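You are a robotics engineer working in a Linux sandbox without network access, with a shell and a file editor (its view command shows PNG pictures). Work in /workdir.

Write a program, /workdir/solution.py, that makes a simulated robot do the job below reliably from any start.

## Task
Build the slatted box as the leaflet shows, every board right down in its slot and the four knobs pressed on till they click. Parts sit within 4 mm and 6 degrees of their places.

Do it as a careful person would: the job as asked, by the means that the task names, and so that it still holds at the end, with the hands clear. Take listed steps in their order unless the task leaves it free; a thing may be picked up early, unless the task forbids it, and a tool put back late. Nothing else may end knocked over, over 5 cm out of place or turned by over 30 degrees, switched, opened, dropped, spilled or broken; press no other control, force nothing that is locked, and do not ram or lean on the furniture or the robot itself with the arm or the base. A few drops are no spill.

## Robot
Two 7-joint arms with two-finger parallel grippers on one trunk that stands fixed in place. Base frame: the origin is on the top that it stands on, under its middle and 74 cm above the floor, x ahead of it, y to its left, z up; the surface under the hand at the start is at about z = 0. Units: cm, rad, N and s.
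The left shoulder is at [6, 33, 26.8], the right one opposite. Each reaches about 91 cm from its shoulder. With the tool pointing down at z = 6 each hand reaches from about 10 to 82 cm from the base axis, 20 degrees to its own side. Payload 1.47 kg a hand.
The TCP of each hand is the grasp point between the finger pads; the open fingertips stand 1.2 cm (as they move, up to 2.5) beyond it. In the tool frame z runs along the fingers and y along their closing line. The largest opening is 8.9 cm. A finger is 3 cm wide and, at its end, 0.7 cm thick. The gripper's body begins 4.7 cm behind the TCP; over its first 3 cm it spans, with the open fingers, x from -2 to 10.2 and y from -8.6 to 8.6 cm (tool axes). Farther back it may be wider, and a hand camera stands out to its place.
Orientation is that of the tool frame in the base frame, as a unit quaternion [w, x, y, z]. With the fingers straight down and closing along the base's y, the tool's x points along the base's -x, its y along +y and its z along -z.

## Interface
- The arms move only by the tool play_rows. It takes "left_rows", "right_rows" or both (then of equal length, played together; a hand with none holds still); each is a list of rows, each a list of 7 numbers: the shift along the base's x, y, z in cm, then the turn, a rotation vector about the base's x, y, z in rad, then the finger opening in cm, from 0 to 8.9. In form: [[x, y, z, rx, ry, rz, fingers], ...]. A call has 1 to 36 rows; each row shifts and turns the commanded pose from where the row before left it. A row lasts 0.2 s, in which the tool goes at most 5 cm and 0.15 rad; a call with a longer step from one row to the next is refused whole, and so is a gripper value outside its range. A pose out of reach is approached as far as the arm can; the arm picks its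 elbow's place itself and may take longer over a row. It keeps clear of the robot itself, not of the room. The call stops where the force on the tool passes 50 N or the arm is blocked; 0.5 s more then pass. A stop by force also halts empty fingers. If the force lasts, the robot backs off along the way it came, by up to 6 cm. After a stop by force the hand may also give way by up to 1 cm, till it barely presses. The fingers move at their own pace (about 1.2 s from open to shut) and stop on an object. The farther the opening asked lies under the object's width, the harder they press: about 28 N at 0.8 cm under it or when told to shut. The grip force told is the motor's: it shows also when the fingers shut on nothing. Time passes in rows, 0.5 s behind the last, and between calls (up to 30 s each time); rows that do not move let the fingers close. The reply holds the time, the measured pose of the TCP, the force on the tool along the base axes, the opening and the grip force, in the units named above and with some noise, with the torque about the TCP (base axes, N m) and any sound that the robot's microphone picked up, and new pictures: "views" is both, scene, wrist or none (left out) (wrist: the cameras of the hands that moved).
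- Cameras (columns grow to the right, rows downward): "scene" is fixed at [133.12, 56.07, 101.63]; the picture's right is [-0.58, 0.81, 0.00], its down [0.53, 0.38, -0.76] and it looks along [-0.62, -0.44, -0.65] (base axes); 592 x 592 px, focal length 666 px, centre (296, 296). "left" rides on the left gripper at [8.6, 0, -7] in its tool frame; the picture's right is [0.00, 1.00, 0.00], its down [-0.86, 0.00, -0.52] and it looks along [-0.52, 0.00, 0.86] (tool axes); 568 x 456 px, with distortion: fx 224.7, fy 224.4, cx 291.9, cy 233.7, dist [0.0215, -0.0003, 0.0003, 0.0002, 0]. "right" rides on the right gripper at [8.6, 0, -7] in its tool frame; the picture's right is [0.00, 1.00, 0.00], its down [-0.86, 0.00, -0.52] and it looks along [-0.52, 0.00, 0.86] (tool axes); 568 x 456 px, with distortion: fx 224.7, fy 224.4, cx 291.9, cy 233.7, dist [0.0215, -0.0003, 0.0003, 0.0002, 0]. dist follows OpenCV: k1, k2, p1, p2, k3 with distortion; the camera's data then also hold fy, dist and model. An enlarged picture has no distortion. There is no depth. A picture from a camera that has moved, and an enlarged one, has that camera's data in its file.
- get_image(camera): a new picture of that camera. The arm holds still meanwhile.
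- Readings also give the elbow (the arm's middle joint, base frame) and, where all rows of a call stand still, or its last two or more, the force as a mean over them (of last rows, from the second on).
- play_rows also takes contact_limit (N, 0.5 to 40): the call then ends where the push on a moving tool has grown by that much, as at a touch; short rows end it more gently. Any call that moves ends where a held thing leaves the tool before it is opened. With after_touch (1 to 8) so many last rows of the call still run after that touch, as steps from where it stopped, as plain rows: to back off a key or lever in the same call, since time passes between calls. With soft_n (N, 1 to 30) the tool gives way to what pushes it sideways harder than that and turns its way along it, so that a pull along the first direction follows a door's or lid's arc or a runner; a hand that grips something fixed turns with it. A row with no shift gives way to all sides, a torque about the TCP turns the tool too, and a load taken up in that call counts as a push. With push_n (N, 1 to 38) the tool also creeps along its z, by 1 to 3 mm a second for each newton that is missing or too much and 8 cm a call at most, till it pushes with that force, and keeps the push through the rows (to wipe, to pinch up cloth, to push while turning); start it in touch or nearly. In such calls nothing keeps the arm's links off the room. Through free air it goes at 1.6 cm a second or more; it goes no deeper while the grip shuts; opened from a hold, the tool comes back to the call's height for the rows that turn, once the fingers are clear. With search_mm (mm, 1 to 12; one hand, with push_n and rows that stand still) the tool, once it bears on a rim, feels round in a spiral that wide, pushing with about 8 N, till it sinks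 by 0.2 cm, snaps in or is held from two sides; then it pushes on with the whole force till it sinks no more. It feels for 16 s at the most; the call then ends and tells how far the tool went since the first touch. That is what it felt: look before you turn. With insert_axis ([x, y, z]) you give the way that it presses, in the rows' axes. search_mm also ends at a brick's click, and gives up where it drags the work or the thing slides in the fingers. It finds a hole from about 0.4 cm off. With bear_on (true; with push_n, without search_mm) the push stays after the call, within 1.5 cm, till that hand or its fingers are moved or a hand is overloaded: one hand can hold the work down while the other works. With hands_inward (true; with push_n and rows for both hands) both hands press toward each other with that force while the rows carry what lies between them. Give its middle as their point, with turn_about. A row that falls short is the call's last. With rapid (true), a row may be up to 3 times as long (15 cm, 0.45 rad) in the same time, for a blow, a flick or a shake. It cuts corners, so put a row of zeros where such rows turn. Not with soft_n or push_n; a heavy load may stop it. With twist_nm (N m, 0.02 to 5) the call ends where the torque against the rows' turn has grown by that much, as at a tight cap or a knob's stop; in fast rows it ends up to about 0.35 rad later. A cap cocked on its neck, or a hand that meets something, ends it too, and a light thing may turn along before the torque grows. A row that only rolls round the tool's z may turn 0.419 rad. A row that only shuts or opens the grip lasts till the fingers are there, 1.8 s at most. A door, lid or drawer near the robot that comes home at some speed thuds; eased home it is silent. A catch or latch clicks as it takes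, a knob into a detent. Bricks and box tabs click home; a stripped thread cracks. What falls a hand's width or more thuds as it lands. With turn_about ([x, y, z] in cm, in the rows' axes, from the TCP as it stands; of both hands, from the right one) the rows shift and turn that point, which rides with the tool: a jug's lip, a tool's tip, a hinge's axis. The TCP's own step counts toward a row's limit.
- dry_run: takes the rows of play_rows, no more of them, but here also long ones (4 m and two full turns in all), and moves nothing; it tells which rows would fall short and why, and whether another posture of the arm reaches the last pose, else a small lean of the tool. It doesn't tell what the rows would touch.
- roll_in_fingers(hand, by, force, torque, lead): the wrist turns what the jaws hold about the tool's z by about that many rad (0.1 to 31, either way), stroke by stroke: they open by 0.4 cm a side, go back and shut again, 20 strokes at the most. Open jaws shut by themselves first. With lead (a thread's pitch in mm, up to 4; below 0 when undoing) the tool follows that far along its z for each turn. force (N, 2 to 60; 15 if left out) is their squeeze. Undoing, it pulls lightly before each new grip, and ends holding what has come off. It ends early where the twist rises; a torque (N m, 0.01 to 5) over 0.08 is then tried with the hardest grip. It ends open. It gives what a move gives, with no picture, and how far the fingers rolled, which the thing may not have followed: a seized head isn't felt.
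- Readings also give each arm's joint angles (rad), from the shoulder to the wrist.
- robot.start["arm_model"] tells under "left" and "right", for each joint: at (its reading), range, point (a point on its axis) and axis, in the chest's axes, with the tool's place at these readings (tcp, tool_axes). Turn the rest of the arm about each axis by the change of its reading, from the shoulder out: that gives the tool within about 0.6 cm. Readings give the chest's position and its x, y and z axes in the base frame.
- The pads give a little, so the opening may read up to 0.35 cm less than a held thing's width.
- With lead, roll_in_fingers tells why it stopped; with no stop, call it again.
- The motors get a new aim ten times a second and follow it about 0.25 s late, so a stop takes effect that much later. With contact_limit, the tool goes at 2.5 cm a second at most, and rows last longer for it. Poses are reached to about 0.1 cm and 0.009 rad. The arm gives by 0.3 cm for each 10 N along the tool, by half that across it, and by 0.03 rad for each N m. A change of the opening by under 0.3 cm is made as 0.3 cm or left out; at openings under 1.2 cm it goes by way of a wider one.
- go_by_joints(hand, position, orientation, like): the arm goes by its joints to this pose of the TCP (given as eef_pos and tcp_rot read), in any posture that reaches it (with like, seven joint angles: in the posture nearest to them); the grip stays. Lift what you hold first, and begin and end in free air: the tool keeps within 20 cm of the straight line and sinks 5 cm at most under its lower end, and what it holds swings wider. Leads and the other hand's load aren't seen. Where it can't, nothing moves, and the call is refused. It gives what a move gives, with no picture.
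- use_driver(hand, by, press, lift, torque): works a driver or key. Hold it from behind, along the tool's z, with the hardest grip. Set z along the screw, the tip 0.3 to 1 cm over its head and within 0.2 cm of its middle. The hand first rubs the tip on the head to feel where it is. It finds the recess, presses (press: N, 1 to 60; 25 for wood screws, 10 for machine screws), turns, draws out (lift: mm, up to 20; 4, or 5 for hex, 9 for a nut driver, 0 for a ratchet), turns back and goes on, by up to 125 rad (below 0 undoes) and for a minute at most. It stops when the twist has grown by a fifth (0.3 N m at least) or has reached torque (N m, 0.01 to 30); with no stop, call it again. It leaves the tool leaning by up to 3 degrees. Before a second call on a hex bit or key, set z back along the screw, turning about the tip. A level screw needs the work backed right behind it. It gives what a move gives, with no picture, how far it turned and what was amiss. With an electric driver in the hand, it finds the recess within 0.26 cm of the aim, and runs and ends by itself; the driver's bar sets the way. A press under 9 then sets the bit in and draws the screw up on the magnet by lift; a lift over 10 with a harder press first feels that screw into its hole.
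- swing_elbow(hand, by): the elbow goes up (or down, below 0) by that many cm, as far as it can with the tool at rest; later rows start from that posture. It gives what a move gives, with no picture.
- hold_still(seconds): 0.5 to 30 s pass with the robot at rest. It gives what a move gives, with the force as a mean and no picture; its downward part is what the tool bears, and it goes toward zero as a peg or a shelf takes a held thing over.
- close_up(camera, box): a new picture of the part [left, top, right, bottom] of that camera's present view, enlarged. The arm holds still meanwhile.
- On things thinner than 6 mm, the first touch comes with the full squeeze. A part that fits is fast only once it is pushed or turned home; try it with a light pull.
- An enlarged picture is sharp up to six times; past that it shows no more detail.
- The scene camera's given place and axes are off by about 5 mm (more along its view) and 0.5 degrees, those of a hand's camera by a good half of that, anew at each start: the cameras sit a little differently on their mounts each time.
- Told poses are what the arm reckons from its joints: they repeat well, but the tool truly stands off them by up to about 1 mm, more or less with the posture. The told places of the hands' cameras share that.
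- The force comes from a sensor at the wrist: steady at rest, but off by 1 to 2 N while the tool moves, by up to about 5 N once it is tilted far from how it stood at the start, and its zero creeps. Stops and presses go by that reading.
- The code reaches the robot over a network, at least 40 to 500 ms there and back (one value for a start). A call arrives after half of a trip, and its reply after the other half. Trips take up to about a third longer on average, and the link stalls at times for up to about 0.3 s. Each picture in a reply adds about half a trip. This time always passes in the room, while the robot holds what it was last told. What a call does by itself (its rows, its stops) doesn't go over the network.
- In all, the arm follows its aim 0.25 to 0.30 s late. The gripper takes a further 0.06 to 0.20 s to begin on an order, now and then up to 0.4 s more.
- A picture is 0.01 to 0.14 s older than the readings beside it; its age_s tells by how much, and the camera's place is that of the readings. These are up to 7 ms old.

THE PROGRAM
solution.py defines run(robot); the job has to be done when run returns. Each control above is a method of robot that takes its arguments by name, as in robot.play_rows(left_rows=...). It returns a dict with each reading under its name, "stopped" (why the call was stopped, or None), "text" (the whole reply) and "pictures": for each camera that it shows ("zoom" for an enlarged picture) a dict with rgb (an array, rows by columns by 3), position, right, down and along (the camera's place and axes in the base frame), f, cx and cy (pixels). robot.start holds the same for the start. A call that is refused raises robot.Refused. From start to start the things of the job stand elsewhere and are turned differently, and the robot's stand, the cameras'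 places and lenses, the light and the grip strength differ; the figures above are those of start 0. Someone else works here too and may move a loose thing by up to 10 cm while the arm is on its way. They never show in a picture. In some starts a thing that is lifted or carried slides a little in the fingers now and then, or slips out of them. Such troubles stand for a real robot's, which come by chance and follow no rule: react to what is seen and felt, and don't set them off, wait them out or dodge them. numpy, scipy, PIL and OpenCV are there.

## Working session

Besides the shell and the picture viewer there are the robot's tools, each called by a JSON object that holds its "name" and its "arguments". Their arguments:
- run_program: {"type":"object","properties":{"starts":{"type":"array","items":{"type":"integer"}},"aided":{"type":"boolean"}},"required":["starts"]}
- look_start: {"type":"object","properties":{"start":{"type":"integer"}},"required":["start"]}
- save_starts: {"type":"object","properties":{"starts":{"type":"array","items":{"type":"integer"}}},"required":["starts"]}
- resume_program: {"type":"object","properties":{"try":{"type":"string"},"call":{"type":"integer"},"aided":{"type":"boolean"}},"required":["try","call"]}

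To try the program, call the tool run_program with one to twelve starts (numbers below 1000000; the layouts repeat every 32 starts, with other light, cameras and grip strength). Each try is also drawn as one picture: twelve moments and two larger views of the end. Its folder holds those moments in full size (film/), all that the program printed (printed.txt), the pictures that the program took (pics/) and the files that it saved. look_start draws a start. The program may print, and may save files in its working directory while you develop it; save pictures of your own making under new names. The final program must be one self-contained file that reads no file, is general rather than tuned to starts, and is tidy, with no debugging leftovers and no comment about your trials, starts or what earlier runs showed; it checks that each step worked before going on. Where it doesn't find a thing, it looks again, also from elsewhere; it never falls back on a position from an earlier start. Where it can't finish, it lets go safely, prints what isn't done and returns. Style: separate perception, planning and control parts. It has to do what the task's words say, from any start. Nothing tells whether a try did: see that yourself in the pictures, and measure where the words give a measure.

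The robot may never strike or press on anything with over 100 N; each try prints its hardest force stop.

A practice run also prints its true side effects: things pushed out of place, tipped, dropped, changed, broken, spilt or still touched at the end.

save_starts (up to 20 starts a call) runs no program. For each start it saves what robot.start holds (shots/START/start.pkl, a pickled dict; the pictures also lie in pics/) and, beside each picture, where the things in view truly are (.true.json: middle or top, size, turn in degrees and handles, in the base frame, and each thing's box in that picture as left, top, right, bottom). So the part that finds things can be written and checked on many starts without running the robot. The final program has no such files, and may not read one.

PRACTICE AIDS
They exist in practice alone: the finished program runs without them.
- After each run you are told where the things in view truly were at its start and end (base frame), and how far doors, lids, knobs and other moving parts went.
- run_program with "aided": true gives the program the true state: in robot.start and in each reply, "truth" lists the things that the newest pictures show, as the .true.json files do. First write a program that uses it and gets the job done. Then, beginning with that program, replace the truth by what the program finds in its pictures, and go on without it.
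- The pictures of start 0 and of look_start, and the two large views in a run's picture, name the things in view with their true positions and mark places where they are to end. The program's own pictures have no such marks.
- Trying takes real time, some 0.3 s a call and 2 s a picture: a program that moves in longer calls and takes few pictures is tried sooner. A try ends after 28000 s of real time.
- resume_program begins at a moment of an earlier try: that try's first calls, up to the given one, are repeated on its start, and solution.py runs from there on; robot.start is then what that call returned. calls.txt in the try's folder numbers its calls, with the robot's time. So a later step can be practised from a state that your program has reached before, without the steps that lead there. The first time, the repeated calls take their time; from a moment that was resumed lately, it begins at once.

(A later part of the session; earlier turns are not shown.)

View /workdir/pics/sheet0.png

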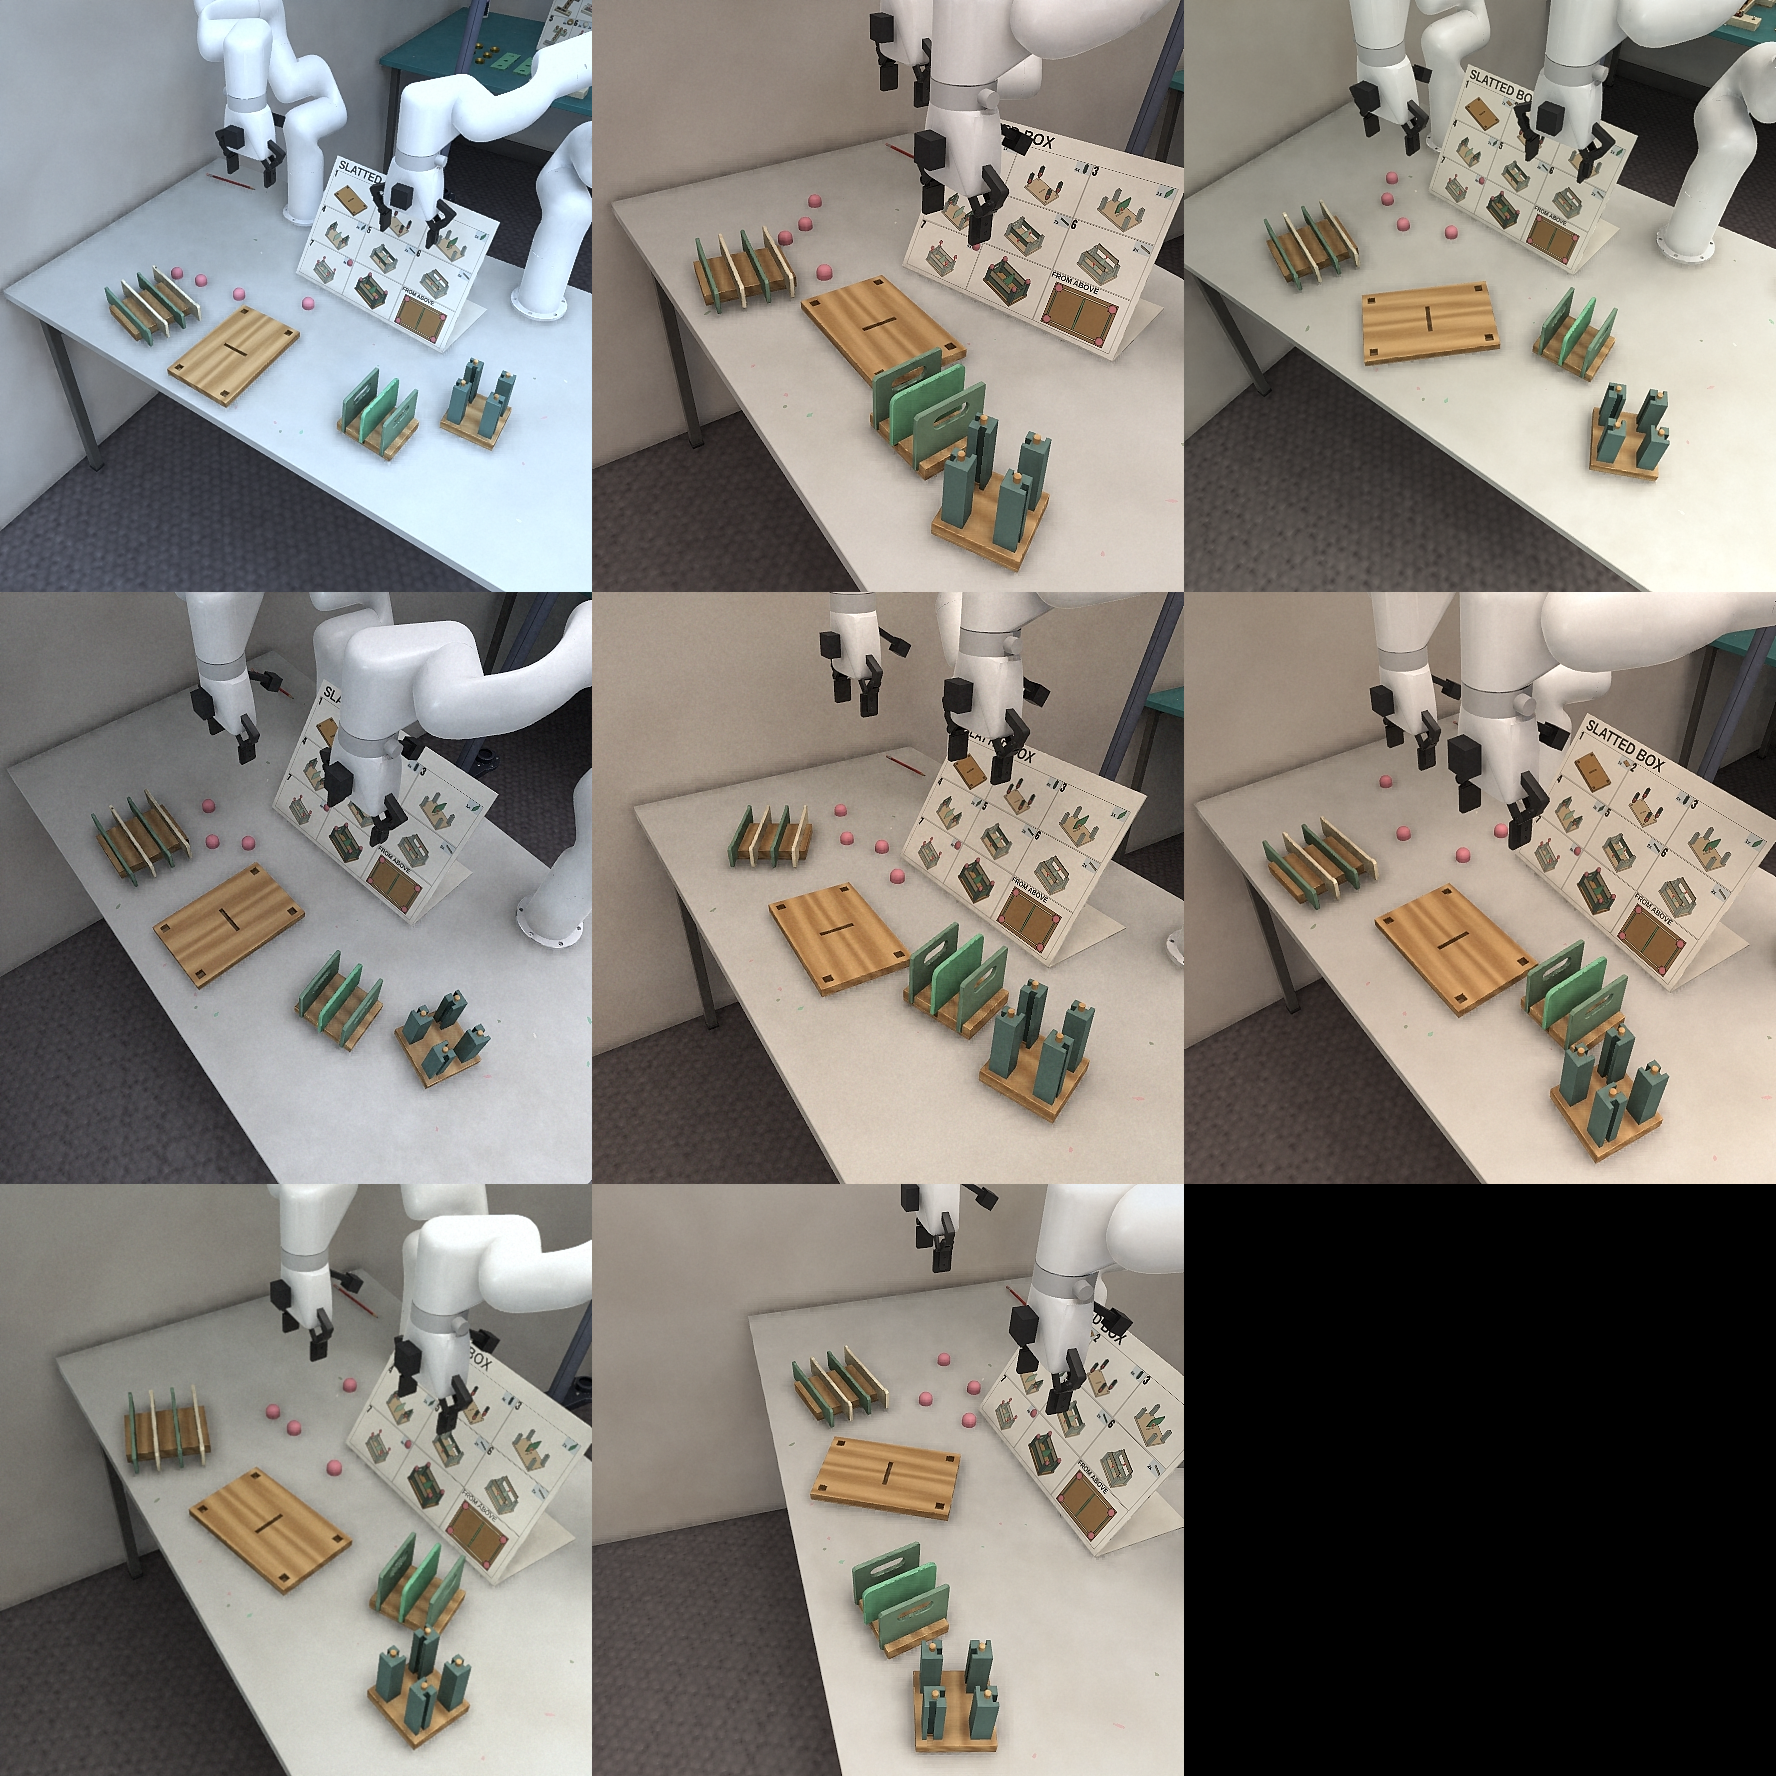

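View /workdir/pics/sheet2.png

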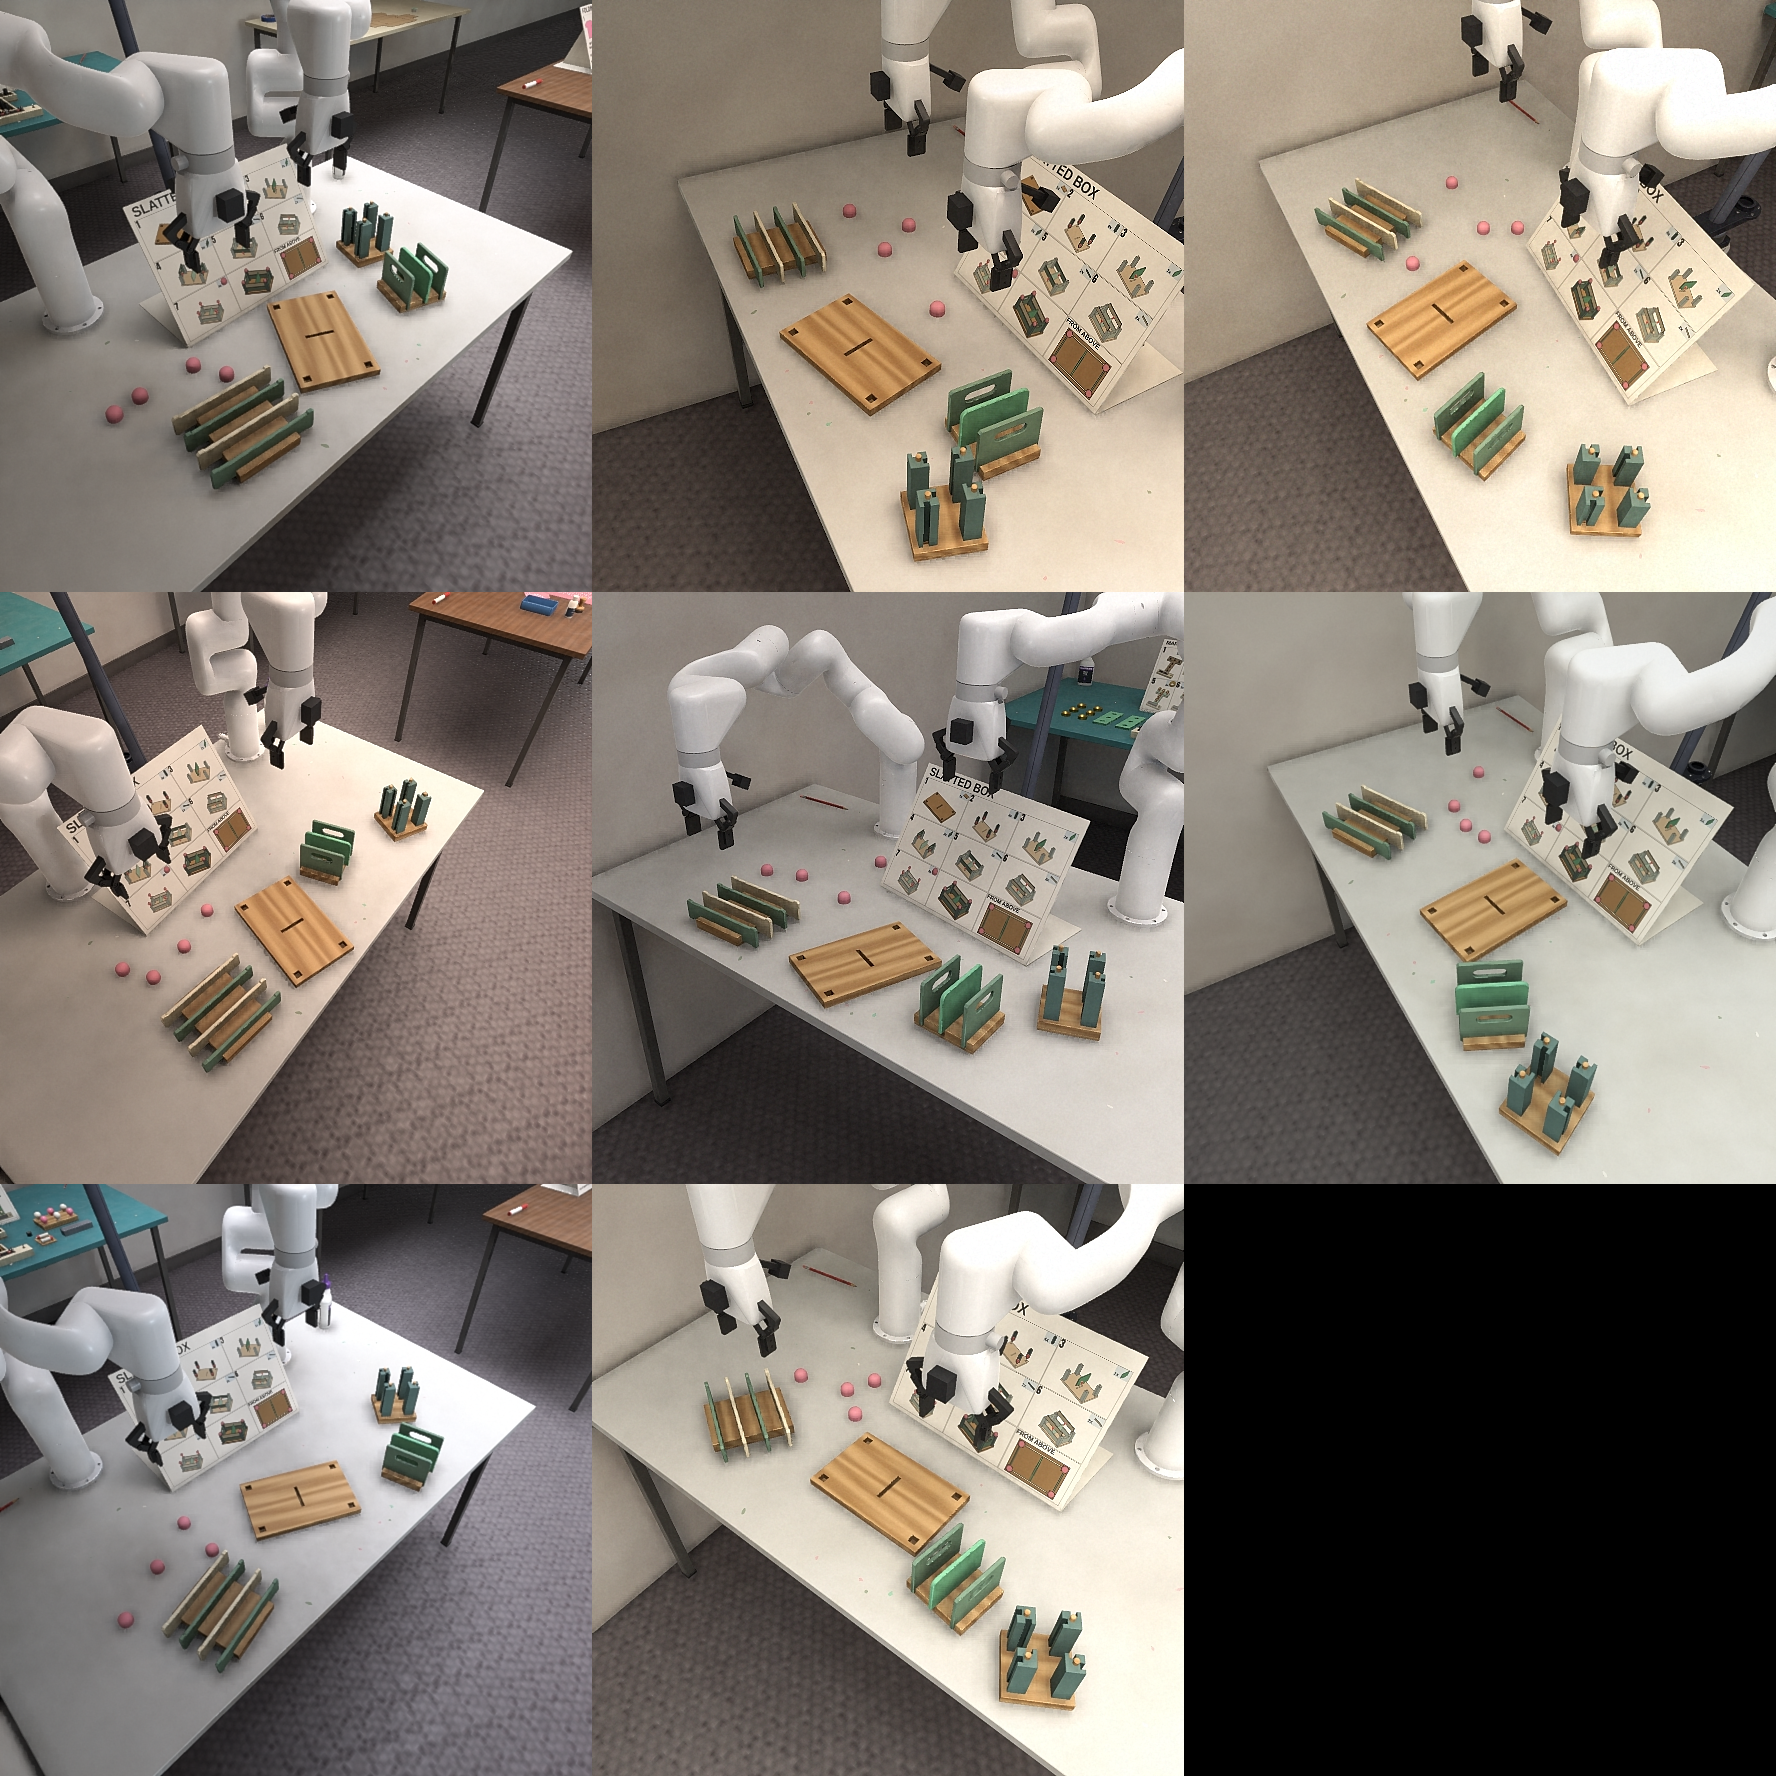

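```bash
cd /workdir; cat > lib0.py <<'E'
import numpy as np, pickle, json
from scipy.spatial.transform import Rotation as Rot
def quat2R(q): return Rot.from_quat([q[1],q[2],q[3],q[0]])
def down(yaw,pitch=0.0):
    return Rot.from_euler('z',yaw,degrees=True)*Rot.from_euler('y',pitch,degrees=True)*Rot.from_quat([0,1,0,0])
class R:
    def __init__(s,robot):
        s.robot=robot; s.last=dict(robot.start); s.open={h:s.last[h+'_opening'] for h in('left','right')}
    def pos(s,h): return np.array(s.last[h+'_eef_pos'],float)
    def rot(s,h): return quat2R(s.last[h+'_tcp_rot'])
    def upd(s,r):
        s.last.update(r); return r
    def go(s,h,p,rot=None,op=None,step=4.0,**kw):
        if op is not None: s.open[h]=op
        d=np.array(p,float)-s.pos(h)
        rv=np.zeros(3) if rot is None else (rot*s.rot(h).inv()).as_rotvec()
        n=int(max(1,np.ceil(np.linalg.norm(d)/step),np.ceil(np.linalg.norm(rv)/0.13)))
        rows=[list(d/n)+list(rv/n)+[min(8.9,s.open[h])]]*n
        r=s.upd(s.robot.play_rows(**{h+'_rows':rows},**kw))
        return r
E
cat lib0.py > solution.py; cat >> solution.py <<'E'
def run(robot):
    r=R(robot)
    a=r.go('left',[40,45,32]); print(a['text']); print({k:v for k,v in a.items() if k not in('text','pictures')})
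    r.go('right',[40,-45,32])
    a=robot.get_image(camera='scene'); print(a['text']); print(list(a))
    for b in [(310,110,600,400),(330,110,470,250),(420,150,560,290),(300,200,440,340),(400,230,540,370),(450,190,592,332)]:
        b=[min(v,592) for v in b]
        a=robot.close_up(camera='scene',box=b); print(a['text'])
    print({k:(v if k!='rgb' else v.shape) for k,v in a['pictures']['zoom'].items()})
    # leaflet from the hand camera
    r.go('left',[50,5,32],down(170))
    a=robot.get_image(camera='left'); print(a['text'])
    r.go('left',[55,3,25],down(180,-20))
    a=robot.get_image(camera='left'); print(a['text'])
    for b in [(100,0,468,296)]:
        a=robot.close_up(camera='left',box=list(b)); print(a['text'])
    print({k:(v if k!='rgb' else v.shape) for k,v in a['pictures']['zoom'].items()})
E
```

```text
(no output)
```

{"name": "run_program", "arguments": {"starts": [5], "aided": true}}

```text
start 5: the program ran to its end; ended at 14 s after 14 calls; force stops 0; side effects: none; picture: runs/004_start5/film.png
truly, at the start (base frame, cm): mortised floor board middle [50.1, -7.5, 0.9], turned 89.0 degrees; corner post middle [54.6, 25.3, 6.8], turned 170.0 degrees; corner post middle [55.6, 31.4, 6.8], turned 80.0 degrees; corner post middle [49.5, 32.4, 6.8], turned 170.0 degrees; corner post middle [48.4, 26.3, 6.8], turned -100.0 degrees; side slat middle [56.1, -39.6, 2.8], turned 93.0 degrees; side slat middle [64.5, -39.2, 2.8], turned 93.0 degrees; side slat middle [60.3, -39.4, 2.8], turned 93.0 degrees; side slat middle [51.9, -39.8, 2.8], turned 93.0 degrees; end board middle [44.5, 10.8, 5.4], turned 180.0 degrees; end board middle [44.6, 19.4, 5.4], turned 180.0 degrees; divider board middle [44.6, 15.1, 5.4], turned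 180.0 degrees; post knob middle [31.9, -58.9, 1.2], turned 145.0 degrees; post knob middle [39.7, -39.3, 1.2], turned -156.0 degrees; post knob middle [23.1, -27.5, 1.2], turned -146.0 degrees; post knob middle [34.3, -25.9, 1.2], turned -9.0 degrees
truly, at the end (base frame, cm): mortised floor board middle [50.1, -7.5, 0.9], turned 89.0 degrees; corner post middle [54.6, 25.3, 6.8], turned 170.0 degrees; corner post middle [55.6, 31.4, 6.8], turned 80.0 degrees; corner post middle [49.5, 32.4, 6.8], turned 170.0 degrees; corner post middle [48.4, 26.3, 6.8], turned -100.0 degrees; side slat middle [56.1, -39.6, 2.8], turned 93.0 degrees; side slat middle [64.5, -39.2, 2.8], turned 93.0 degrees; side slat middle [60.3, -39.4, 2.8], turned 93.0 degrees; side slat middle [51.9, -39.8, 2.8], turned 93.0 degrees; end board middle [44.5, 10.8, 5.4], turned 180.0 degrees; end board middle [44.6, 19.4, 5.4], turned 180.0 degrees; divider board middle [44.6, 15.1, 5.4], turned 180.0 degrees; post knob middle [31.9, -58.9, 1.2], turned 145.0 degrees; post knob middle [39.7, -39.3, 1.2], turned -156.0 degrees; post knob middle [23.1, -27.5, 1.2], turned -146.0 degrees; post knob middle [34.3, -25.9, 1.2], turned -9.0 degrees
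 0, 'foot_top_z': [1.0, 12.5]}, {'name': 'corner post', 'centre': [48.4, 26.3, 6.8], 'size': [2.6, 2.6, 11.5], 'yaw': -100.0, 'tilt': 0, 'foot_top_z': [1.0, 12.5]}, {'name': 'side slat', 'centre': [56.1, -39.6, 2.8], 'size': [20.0, 0.7, 4.6], 'yaw': 93.0, 'tilt': 0, 'foot_top_z': [0.5, 5.1]}, {'name': 'side slat', 'centre': [64.5, -39.2, 2.8], 'size': [20.0, 0.7, 4.6], 'yaw': 93.0, 'tilt': 0, 'foot_top_z': [0.5, 5.1]}, {'name': 'side slat', 'centre': [60.3, -39.4, 2.8], 'size': [20.0, 0.7, 4.6], 'yaw': 93.0, 'tilt': 0, 'foot_top_z': [0.5, 5.1]}, {'name': 'side slat', 'centre': [51.9, -39.8, 2.8], 'size': [20.0, 0.7, 4.6], 'yaw': 93.0, 'tilt': 0, 'foot_top_z': [0.5, 5.1]}, {'name': 'end board', 'centre': [44.5, 10.8, 5.4], 'size': [11.0, 0.7, 9.2], 'yaw': 180.0, 'tilt': 0, 'foot_top_z': [0.8, 10.0]}, {'name': 'end board', 'centre': [44.6, 19.4, 5.4], 'size': [11.0, 0.7, 9.2], 'yaw': 180.0, 'tilt': 0, 'foot_top_z': [0.8, 10.0]}, {'name': 'divider board', 'centre': [44.6, 15.1, 5.4], 'size': [11.8, 0.7, 9.2], 'yaw': 180.0, 'tilt': 0, 'foot_top_z': [0.8, 10.0]}, {'name': 'post knob', 'centre': [31.9, -58.9, 1.2], 'size': [2.9, 2.9, 2.3], 'yaw': 145.0, 'tilt': 0, 'foot_top_z': [0.0, 2.3]}, {'name': 'post knob', 'centre': [39.7, -39.3, 1.2], 'size': [2.9, 2.9, 2.3], 'yaw': -156.0, 'tilt': 0, 'foot_top_z': [0.0, 2.3]}, {'name': 'post knob', 'centre': [23.1, -27.5, 1.2], 'size': [2.9, 2.9, 2.3], 'yaw': -146.0, 'tilt': 0, 'foot_top_z': [0.0, 2.3]}, {'name': 'post knob', 'centre': [34.3, -25.9, 1.2], 'size': [2.9, 2.9, 2.3], 'yaw': -9.0, 'tilt': 0, 'foot_top_z': [0.0, 2.3]}]}
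taken
['stopped', 'text', 'taken', 'truth', 'pictures']
2.04 times; it has an f, cx and cy of its own
4.23 times; it has an f, cx and cy of its own
4.23 times; it has an f, cx and cy of its own
4.23 times; it has an f, cx and cy of its own
4.23 times; it has an f, cx and cy of its own
4.17 times; it has an f, cx and cy of its own
{'position': array([90.98, 51.57, 76.17]), 'right': array([-0.7895,  0.6138,  0.    ]), 'down': array([ 0.403 ,  0.5184, -0.7543]), 'along': array([-0.463 , -0.5955, -0.6566]), 'f': 2537.0, 'cx': -642.0, 'cy': 441.9, 'age_s': 0.078, 'rgb': (592, 592, 3)}
taken
taken
1.55 times; it has an f, cx and cy of its own
{'position': array([65.49,  2.93, 28.73]), 'right': array([-0.0031, -1.    ,  0.0033]), 'down': array([-0.6314,  0.0045,  0.7755]), 'along': array([-7.755e-01,  3.000e-04, -6.314e-01]), 'f': 349.3, 'cx': 295.8, 'cy': 356.2, 'age_s': 0.044, 'rgb': (453, 568, 3)}
```

```bash
cd /workdir; ls -R runs/004_start5 | head -80; cat runs/004_start5/calls.txt | cut -c1-200; head -c 1500 runs/004_start5/printed.txt
```

```text
runs/004_start5:
calls.txt
film
film.png
pics
printed.txt
solution.py

runs/004_start5/film:
00_0s.png
01_0s.png
02_5s.png
03_5s.png
04_5s.png
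05_5s.png
06_5s.png
07_12s.png
08_12s.png
09_12s.png
10_14s.png
11_14s.png

runs/004_start5/pics:
000_left.json
000_left.png
000_right.json
000_right.png
000_scene.json
000_scene.png
004_scene.json
004_scene.png
005_zoom.json
005_zoom.png
006_zoom.json
006_zoom.png
007_zoom.json
007_zoom.png
008_zoom.json
008_zoom.png
009_zoom.json
009_zoom.png
010_zoom.json
010_zoom.png
013_left.json
013_left.png
015_left.json
015_left.png
016_zoom.json
016_zoom.png
1 3.6 s play_rows
2 5.3 s play_rows
3 5.4 s get_image
4 5.6 s close_up
5 5.8 s close_up
6 6.1 s close_up
7 6.3 s close_up
8 6.5 s close_up
9 6.7 s close_up
10 12.1 s play_rows
11 12.2 s get_image
12 13.6 s play_rows
13 13.7 s get_image
14 13.9 s close_up
t: 3.6
left_eef_pos: [39.97, 44.95, 32.02]
left_tcp_rot: [0.001, -0.001, 1.0, 0.001]
left_wrist_force: [-0.2, -0.1, 0.1]
left_torque: [0.01, -0.03, -0.01]
left_opening: 8.88
left_finger_force: 0.0
left_joint angles: [0.705, -0.634, -0.771, 2.152, -0.429, 1.482, -3.061]
left_elbow: [-2.51, 45.11, 52.59]
right_eef_pos: [42.14, -29.54, 25.07]
right_tcp_rot: [0.0, -0.001, 1.0, 0.0]
right_wrist_force: [0.0, 0.0, 0.0]
right_torque: [0.0, 0.01, 0.0]
right_opening: 8.88
right_finger_force: 0.0
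right_joint angles: [1.23, -0.689, -0.916, 2.314, -0.546, 1.332, -2.557]
right_elbow: [4.51, -49.61, 51.38]
left joints allow a turn about the tool's z of: [0.873, -6.283]
chest position: [-0.01, -0.0, 26.81]
chest axes: [[1.0, 0.0, 0.0], [0.0, 1.0, 0.0], [0.0, 0.0, 1.0]]
{'stopped': None, 't': 3.6, 'left_eef_pos': [39.97, 44.95, 32.02], 'left_tcp_rot': [0.001, -0.001, 1.0, 0.001], 'left_wrist_force': [-0.2, -0.1, 0.1], 'left_torque': [0.01, -0.03, -0.01], 'left_opening': 8.88, 'left_finger_force': 0.0, 'left_joint angles': [0.705, -0.634, -0.771, 2.152, -0.429, 1.482, -3.061], 'left_elbow': [-2.51, 45.11, 52.59], 'right_eef_pos': [42.14, -29.54, 25.07], 'right_tcp_rot': [0.0, -0.001, 1.0, 0.0], 'right_wrist_force': [0.0, 0.0, 0.0], 'right_torque': [0.0, 0.01, 0.0], 'right_opening': 8.88, 'right_finger_force': 0.0, 'right_joint angles': [1.23, -0.689, -0.916, 2.314, -0.546, 1.332, -2.557], 'right_elbow': [4.51, -49.61, 51.38], "left joints allow a turn about the tool's z of": [0.873, -6.283], '
```

View /workdir/runs/004_start5/pics/005_zoom.png

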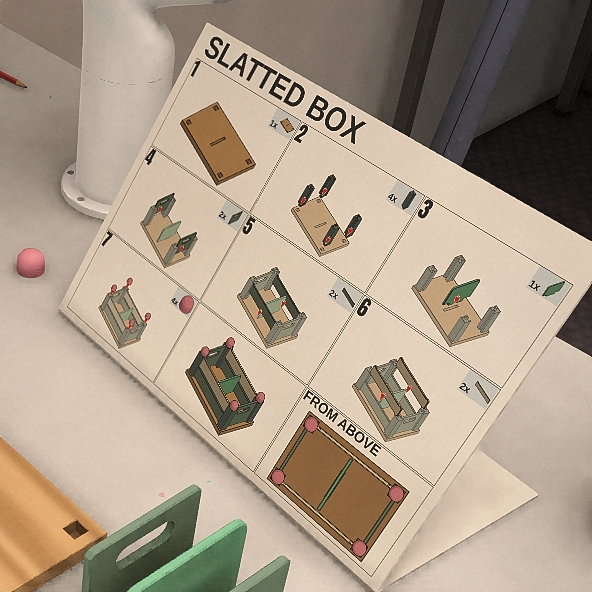

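View /workdir/runs/004_start5/pics/015_left.png

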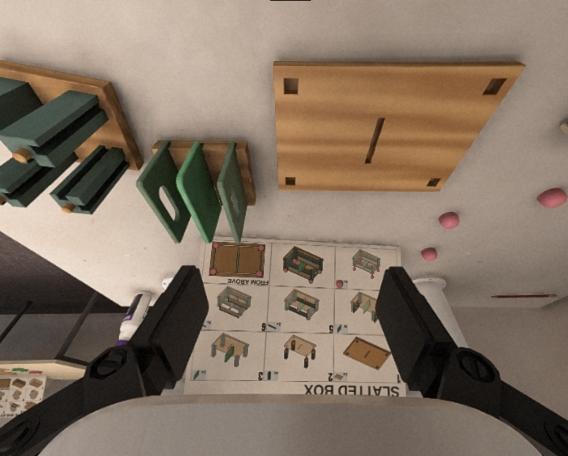

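```bash
cd /workdir; cat lib0.py > solution.py; cat >> solution.py <<'E'
import cv2
def proj(c,P):
    d=np.array(P,float)-c['position']; return np.array([c['cx']+c['f']*(d@c['right'])/(d@c['along']), c['cy']+c['f']*(d@c['down'])/(d@c['along'])])
def run(robot):
    r=R(robot); S=[]
    def keep(a,name):
        for k,v in a['pictures'].items():
            S.append((name,v,dict((k2,v2) for k2,v2 in r.last.items() if k2!='pictures')))
            cv2.imwrite(f'x_{len(S):02d}_{name}.png',v['rgb'][:,:,::-1])
        return list(a['pictures'].values())[0]
    def zoom(h,c,P,w,name):
        u,v=proj(c,P); H=w*456/568 if h!='scene' else w
        W_,H_=(568,456) if h!='scene' else (592,592)
        u=np.clip(u,w/2,W_-w/2); v=np.clip(v,H/2,H_-H/2)
        return keep(robot.close_up(camera=h,box=[int(u-w/2),int(v-H/2),int(u+w/2),int(v+H/2)]),name)
    r.go('left',[40,45,32]); r.go('right',[40,-45,32])
    for i,(u,v) in enumerate([(220,140),(330,210),(460,290),(170,225),(275,305),(395,400),(125,310),(230,385),(345,480)]):
        u=310+u/2.04; v=110+v/2.04
        keep(robot.close_up(camera='scene',box=[int(u-45),int(v-45),int(u+45),int(v+45)]),'panel')
    # posts, from above
    h='left'
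    r.go(h,[55,28.8,22],down(0,31))
    c=keep(robot.get_image(camera=h),'posts')
    zoom(h,c,[52,28.8,12],200,'posts')
    for P in [[54.6,25.3],[55.6,31.4],[49.5,32.4],[48.4,26.3]]: zoom(h,c,P+[12],95,'post')
    r.go(h,[44,28.8,20],down(0,0))
    c=keep(robot.get_image(camera=h),'posts')
    zoom(h,c,[52,28.8,6],200,'posts')
    r.go(h,[44,15,22],down(0,0))
    r.go(h,[47,15,20],down(0,31))
    c=keep(robot.get_image(camera=h),'boards')
    zoom(h,c,[44.6,15,8],220,'boards')
    r.go(h,[44.6,25,24],down(-90,0))
    c=keep(robot.get_image(camera=h),'boards')
    zoom(h,c,[44.6,15,5],160,'boards')
    r.go(h,[52,-7.5,24],down(0,31))
    r.go(h,[52,-7.5,16],down(0,31))
    c=keep(robot.get_image(camera=h),'floor')
    zoom(h,c,[50.1,-7.5,1.8],300,'floor')
    zoom(h,c,[50.1,-7.5,1.8],110,'floor')
    zoom(h,c,[55.8,2.8,1.8],95,'floor')
    r.go(h,[50,20,30],down(0,0))
    h='right'
    r.go(h,[60,-39.4,16],down(0,31))
    c=keep(robot.get_image(camera=h),'slats')
    zoom(h,c,[58,-39.4,4],300,'slats')
    r.go(h,[42,-39.4,10],down(0,0))
    c=keep(robot.get_image(camera=h),'slats')
    zoom(h,c,[52,-39.4,3],300,'slats')
    zoom(h,c,[39.7,-39.3,1.2],95,'knob')
    pickle.dump(S,open('S.pkl','wb'))
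E
```

```text
(no output)
```

{"name": "run_program", "arguments": {"starts": [5]}}

```text
start 5: the program ran to its end; ended at 36 s after 42 calls; force stops 0; side effects: none; picture: runs/005_start5/film.png
truly, at the start (base frame, cm): mortised floor board middle [50.1, -7.5, 0.9], turned 89.0 degrees; corner post middle [54.6, 25.3, 6.8], turned 170.0 degrees; corner post middle [55.6, 31.4, 6.8], turned 80.0 degrees; corner post middle [49.5, 32.4, 6.8], turned 170.0 degrees; corner post middle [48.4, 26.3, 6.8], turned -100.0 degrees; side slat middle [56.1, -39.6, 2.8], turned 93.0 degrees; side slat middle [64.5, -39.2, 2.8], turned 93.0 degrees; side slat middle [60.3, -39.4, 2.8], turned 93.0 degrees; side slat middle [51.9, -39.8, 2.8], turned 93.0 degrees; end board middle [44.5, 10.8, 5.4], turned 180.0 degrees; end board middle [44.6, 19.4, 5.4], turned 180.0 degrees; divider board middle [44.6, 15.1, 5.4], turned 180.0 degrees; post knob middle [31.9, -58.9, 1.2], turned 145.0 degrees; post knob middle [39.7, -39.3, 1.2], turned -156.0 degrees; post knob middle [23.1, -27.5, 1.2], turned -146.0 degrees; post knob middle [34.3, -25.9, 1.2], turned -9.0 degrees
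truly, at the end (base frame, cm): mortised floor board middle [50.1, -7.5, 0.9], turned 89.0 degrees; corner post middle [54.6, 25.3, 6.8], turned 170.0 degrees; corner post middle [55.6, 31.4, 6.8], turned 80.0 degrees; corner post middle [49.5, 32.4, 6.8], turned 170.0 degrees; corner post middle [48.4, 26.3, 6.8], turned -100.0 degrees; side slat middle [56.1, -39.6, 2.8], turned 93.0 degrees; side slat middle [64.5, -39.2, 2.8], turned 93.0 degrees; side slat middle [60.3, -39.4, 2.8], turned 93.0 degrees; side slat middle [51.9, -39.8, 2.8], turned 93.0 degrees; end board middle [44.5, 10.8, 5.4], turned 180.0 degrees; end board middle [44.6, 19.4, 5.4], turned 180.0 degrees; divider board middle [44.6, 15.1, 5.4], turned 180.0 degrees; post knob middle [39.7, -39.3, 1.2], turned -156.0 degrees; post knob middle [23.1, -27.5, 1.2], turned -146.0 degrees; post knob middle [34.3, -25.9, 1.2], turned -9.0 degrees; slat holder middle [58.2, -39.5, 1.2], turned 93.0 degrees
```

```bash
cd /workdir; ls runs/005_start5; cat > mont.py <<'E'
import sys,cv2,numpy as np
out=sys.argv[1]; n=int(sys.argv[2]); fs=sys.argv[3:]
ims=[cv2.imread(f) for f in fs]
H=max(i.shape[0] for i in ims); W=max(i.shape[1] for i in ims)
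P=[]
for f,i in zip(fs,ims):
    a=np.zeros((H,W,3),np.uint8); a[:i.shape[0],:i.shape[1]]=i
    cv2.putText(a,f.split('/')[-1][:-4],(3,14),0,0.5,(0,255,255),1); P.append(a)
while len(P)%n: P.append(np.zeros((H,W,3),np.uint8))
cv2.imwrite(out,np.vstack([np.hstack(P[k:k+n]) for k in range(0,len(P),n)]))
E
D=runs/005_start5; python3 mont.py pics/m1.png 3 $D/x_0*panel.png; python3 mont.py pics/m2.png 3 $D/x_*post*.png;  python3 mont.py pics/m3.png 3 $D/x_*boards.png $D/x_*floor.png; python3 mont.py pics/m4.png 3 $D/x_*slats.png $D/x_*knob.png
```

```text
S.pkl
calls.txt
film
film.png
pics
printed.txt
solution.py
x_01_panel.png
x_02_panel.png
x_03_panel.png
x_04_panel.png
x_05_panel.png
x_06_panel.png
x_07_panel.png
x_08_panel.png
x_09_panel.png
x_10_posts.png
x_11_posts.png
x_12_post.png
x_13_post.png
x_14_post.png
x_15_post.png
x_16_posts.png
x_17_posts.png
x_18_boards.png
x_19_boards.png
x_20_boards.png
x_21_boards.png
x_22_floor.png
x_23_floor.png
x_24_floor.png
x_25_floor.png
x_26_slats.png
x_27_slats.png
x_28_slats.png
x_29_slats.png
x_30_knob.png
```

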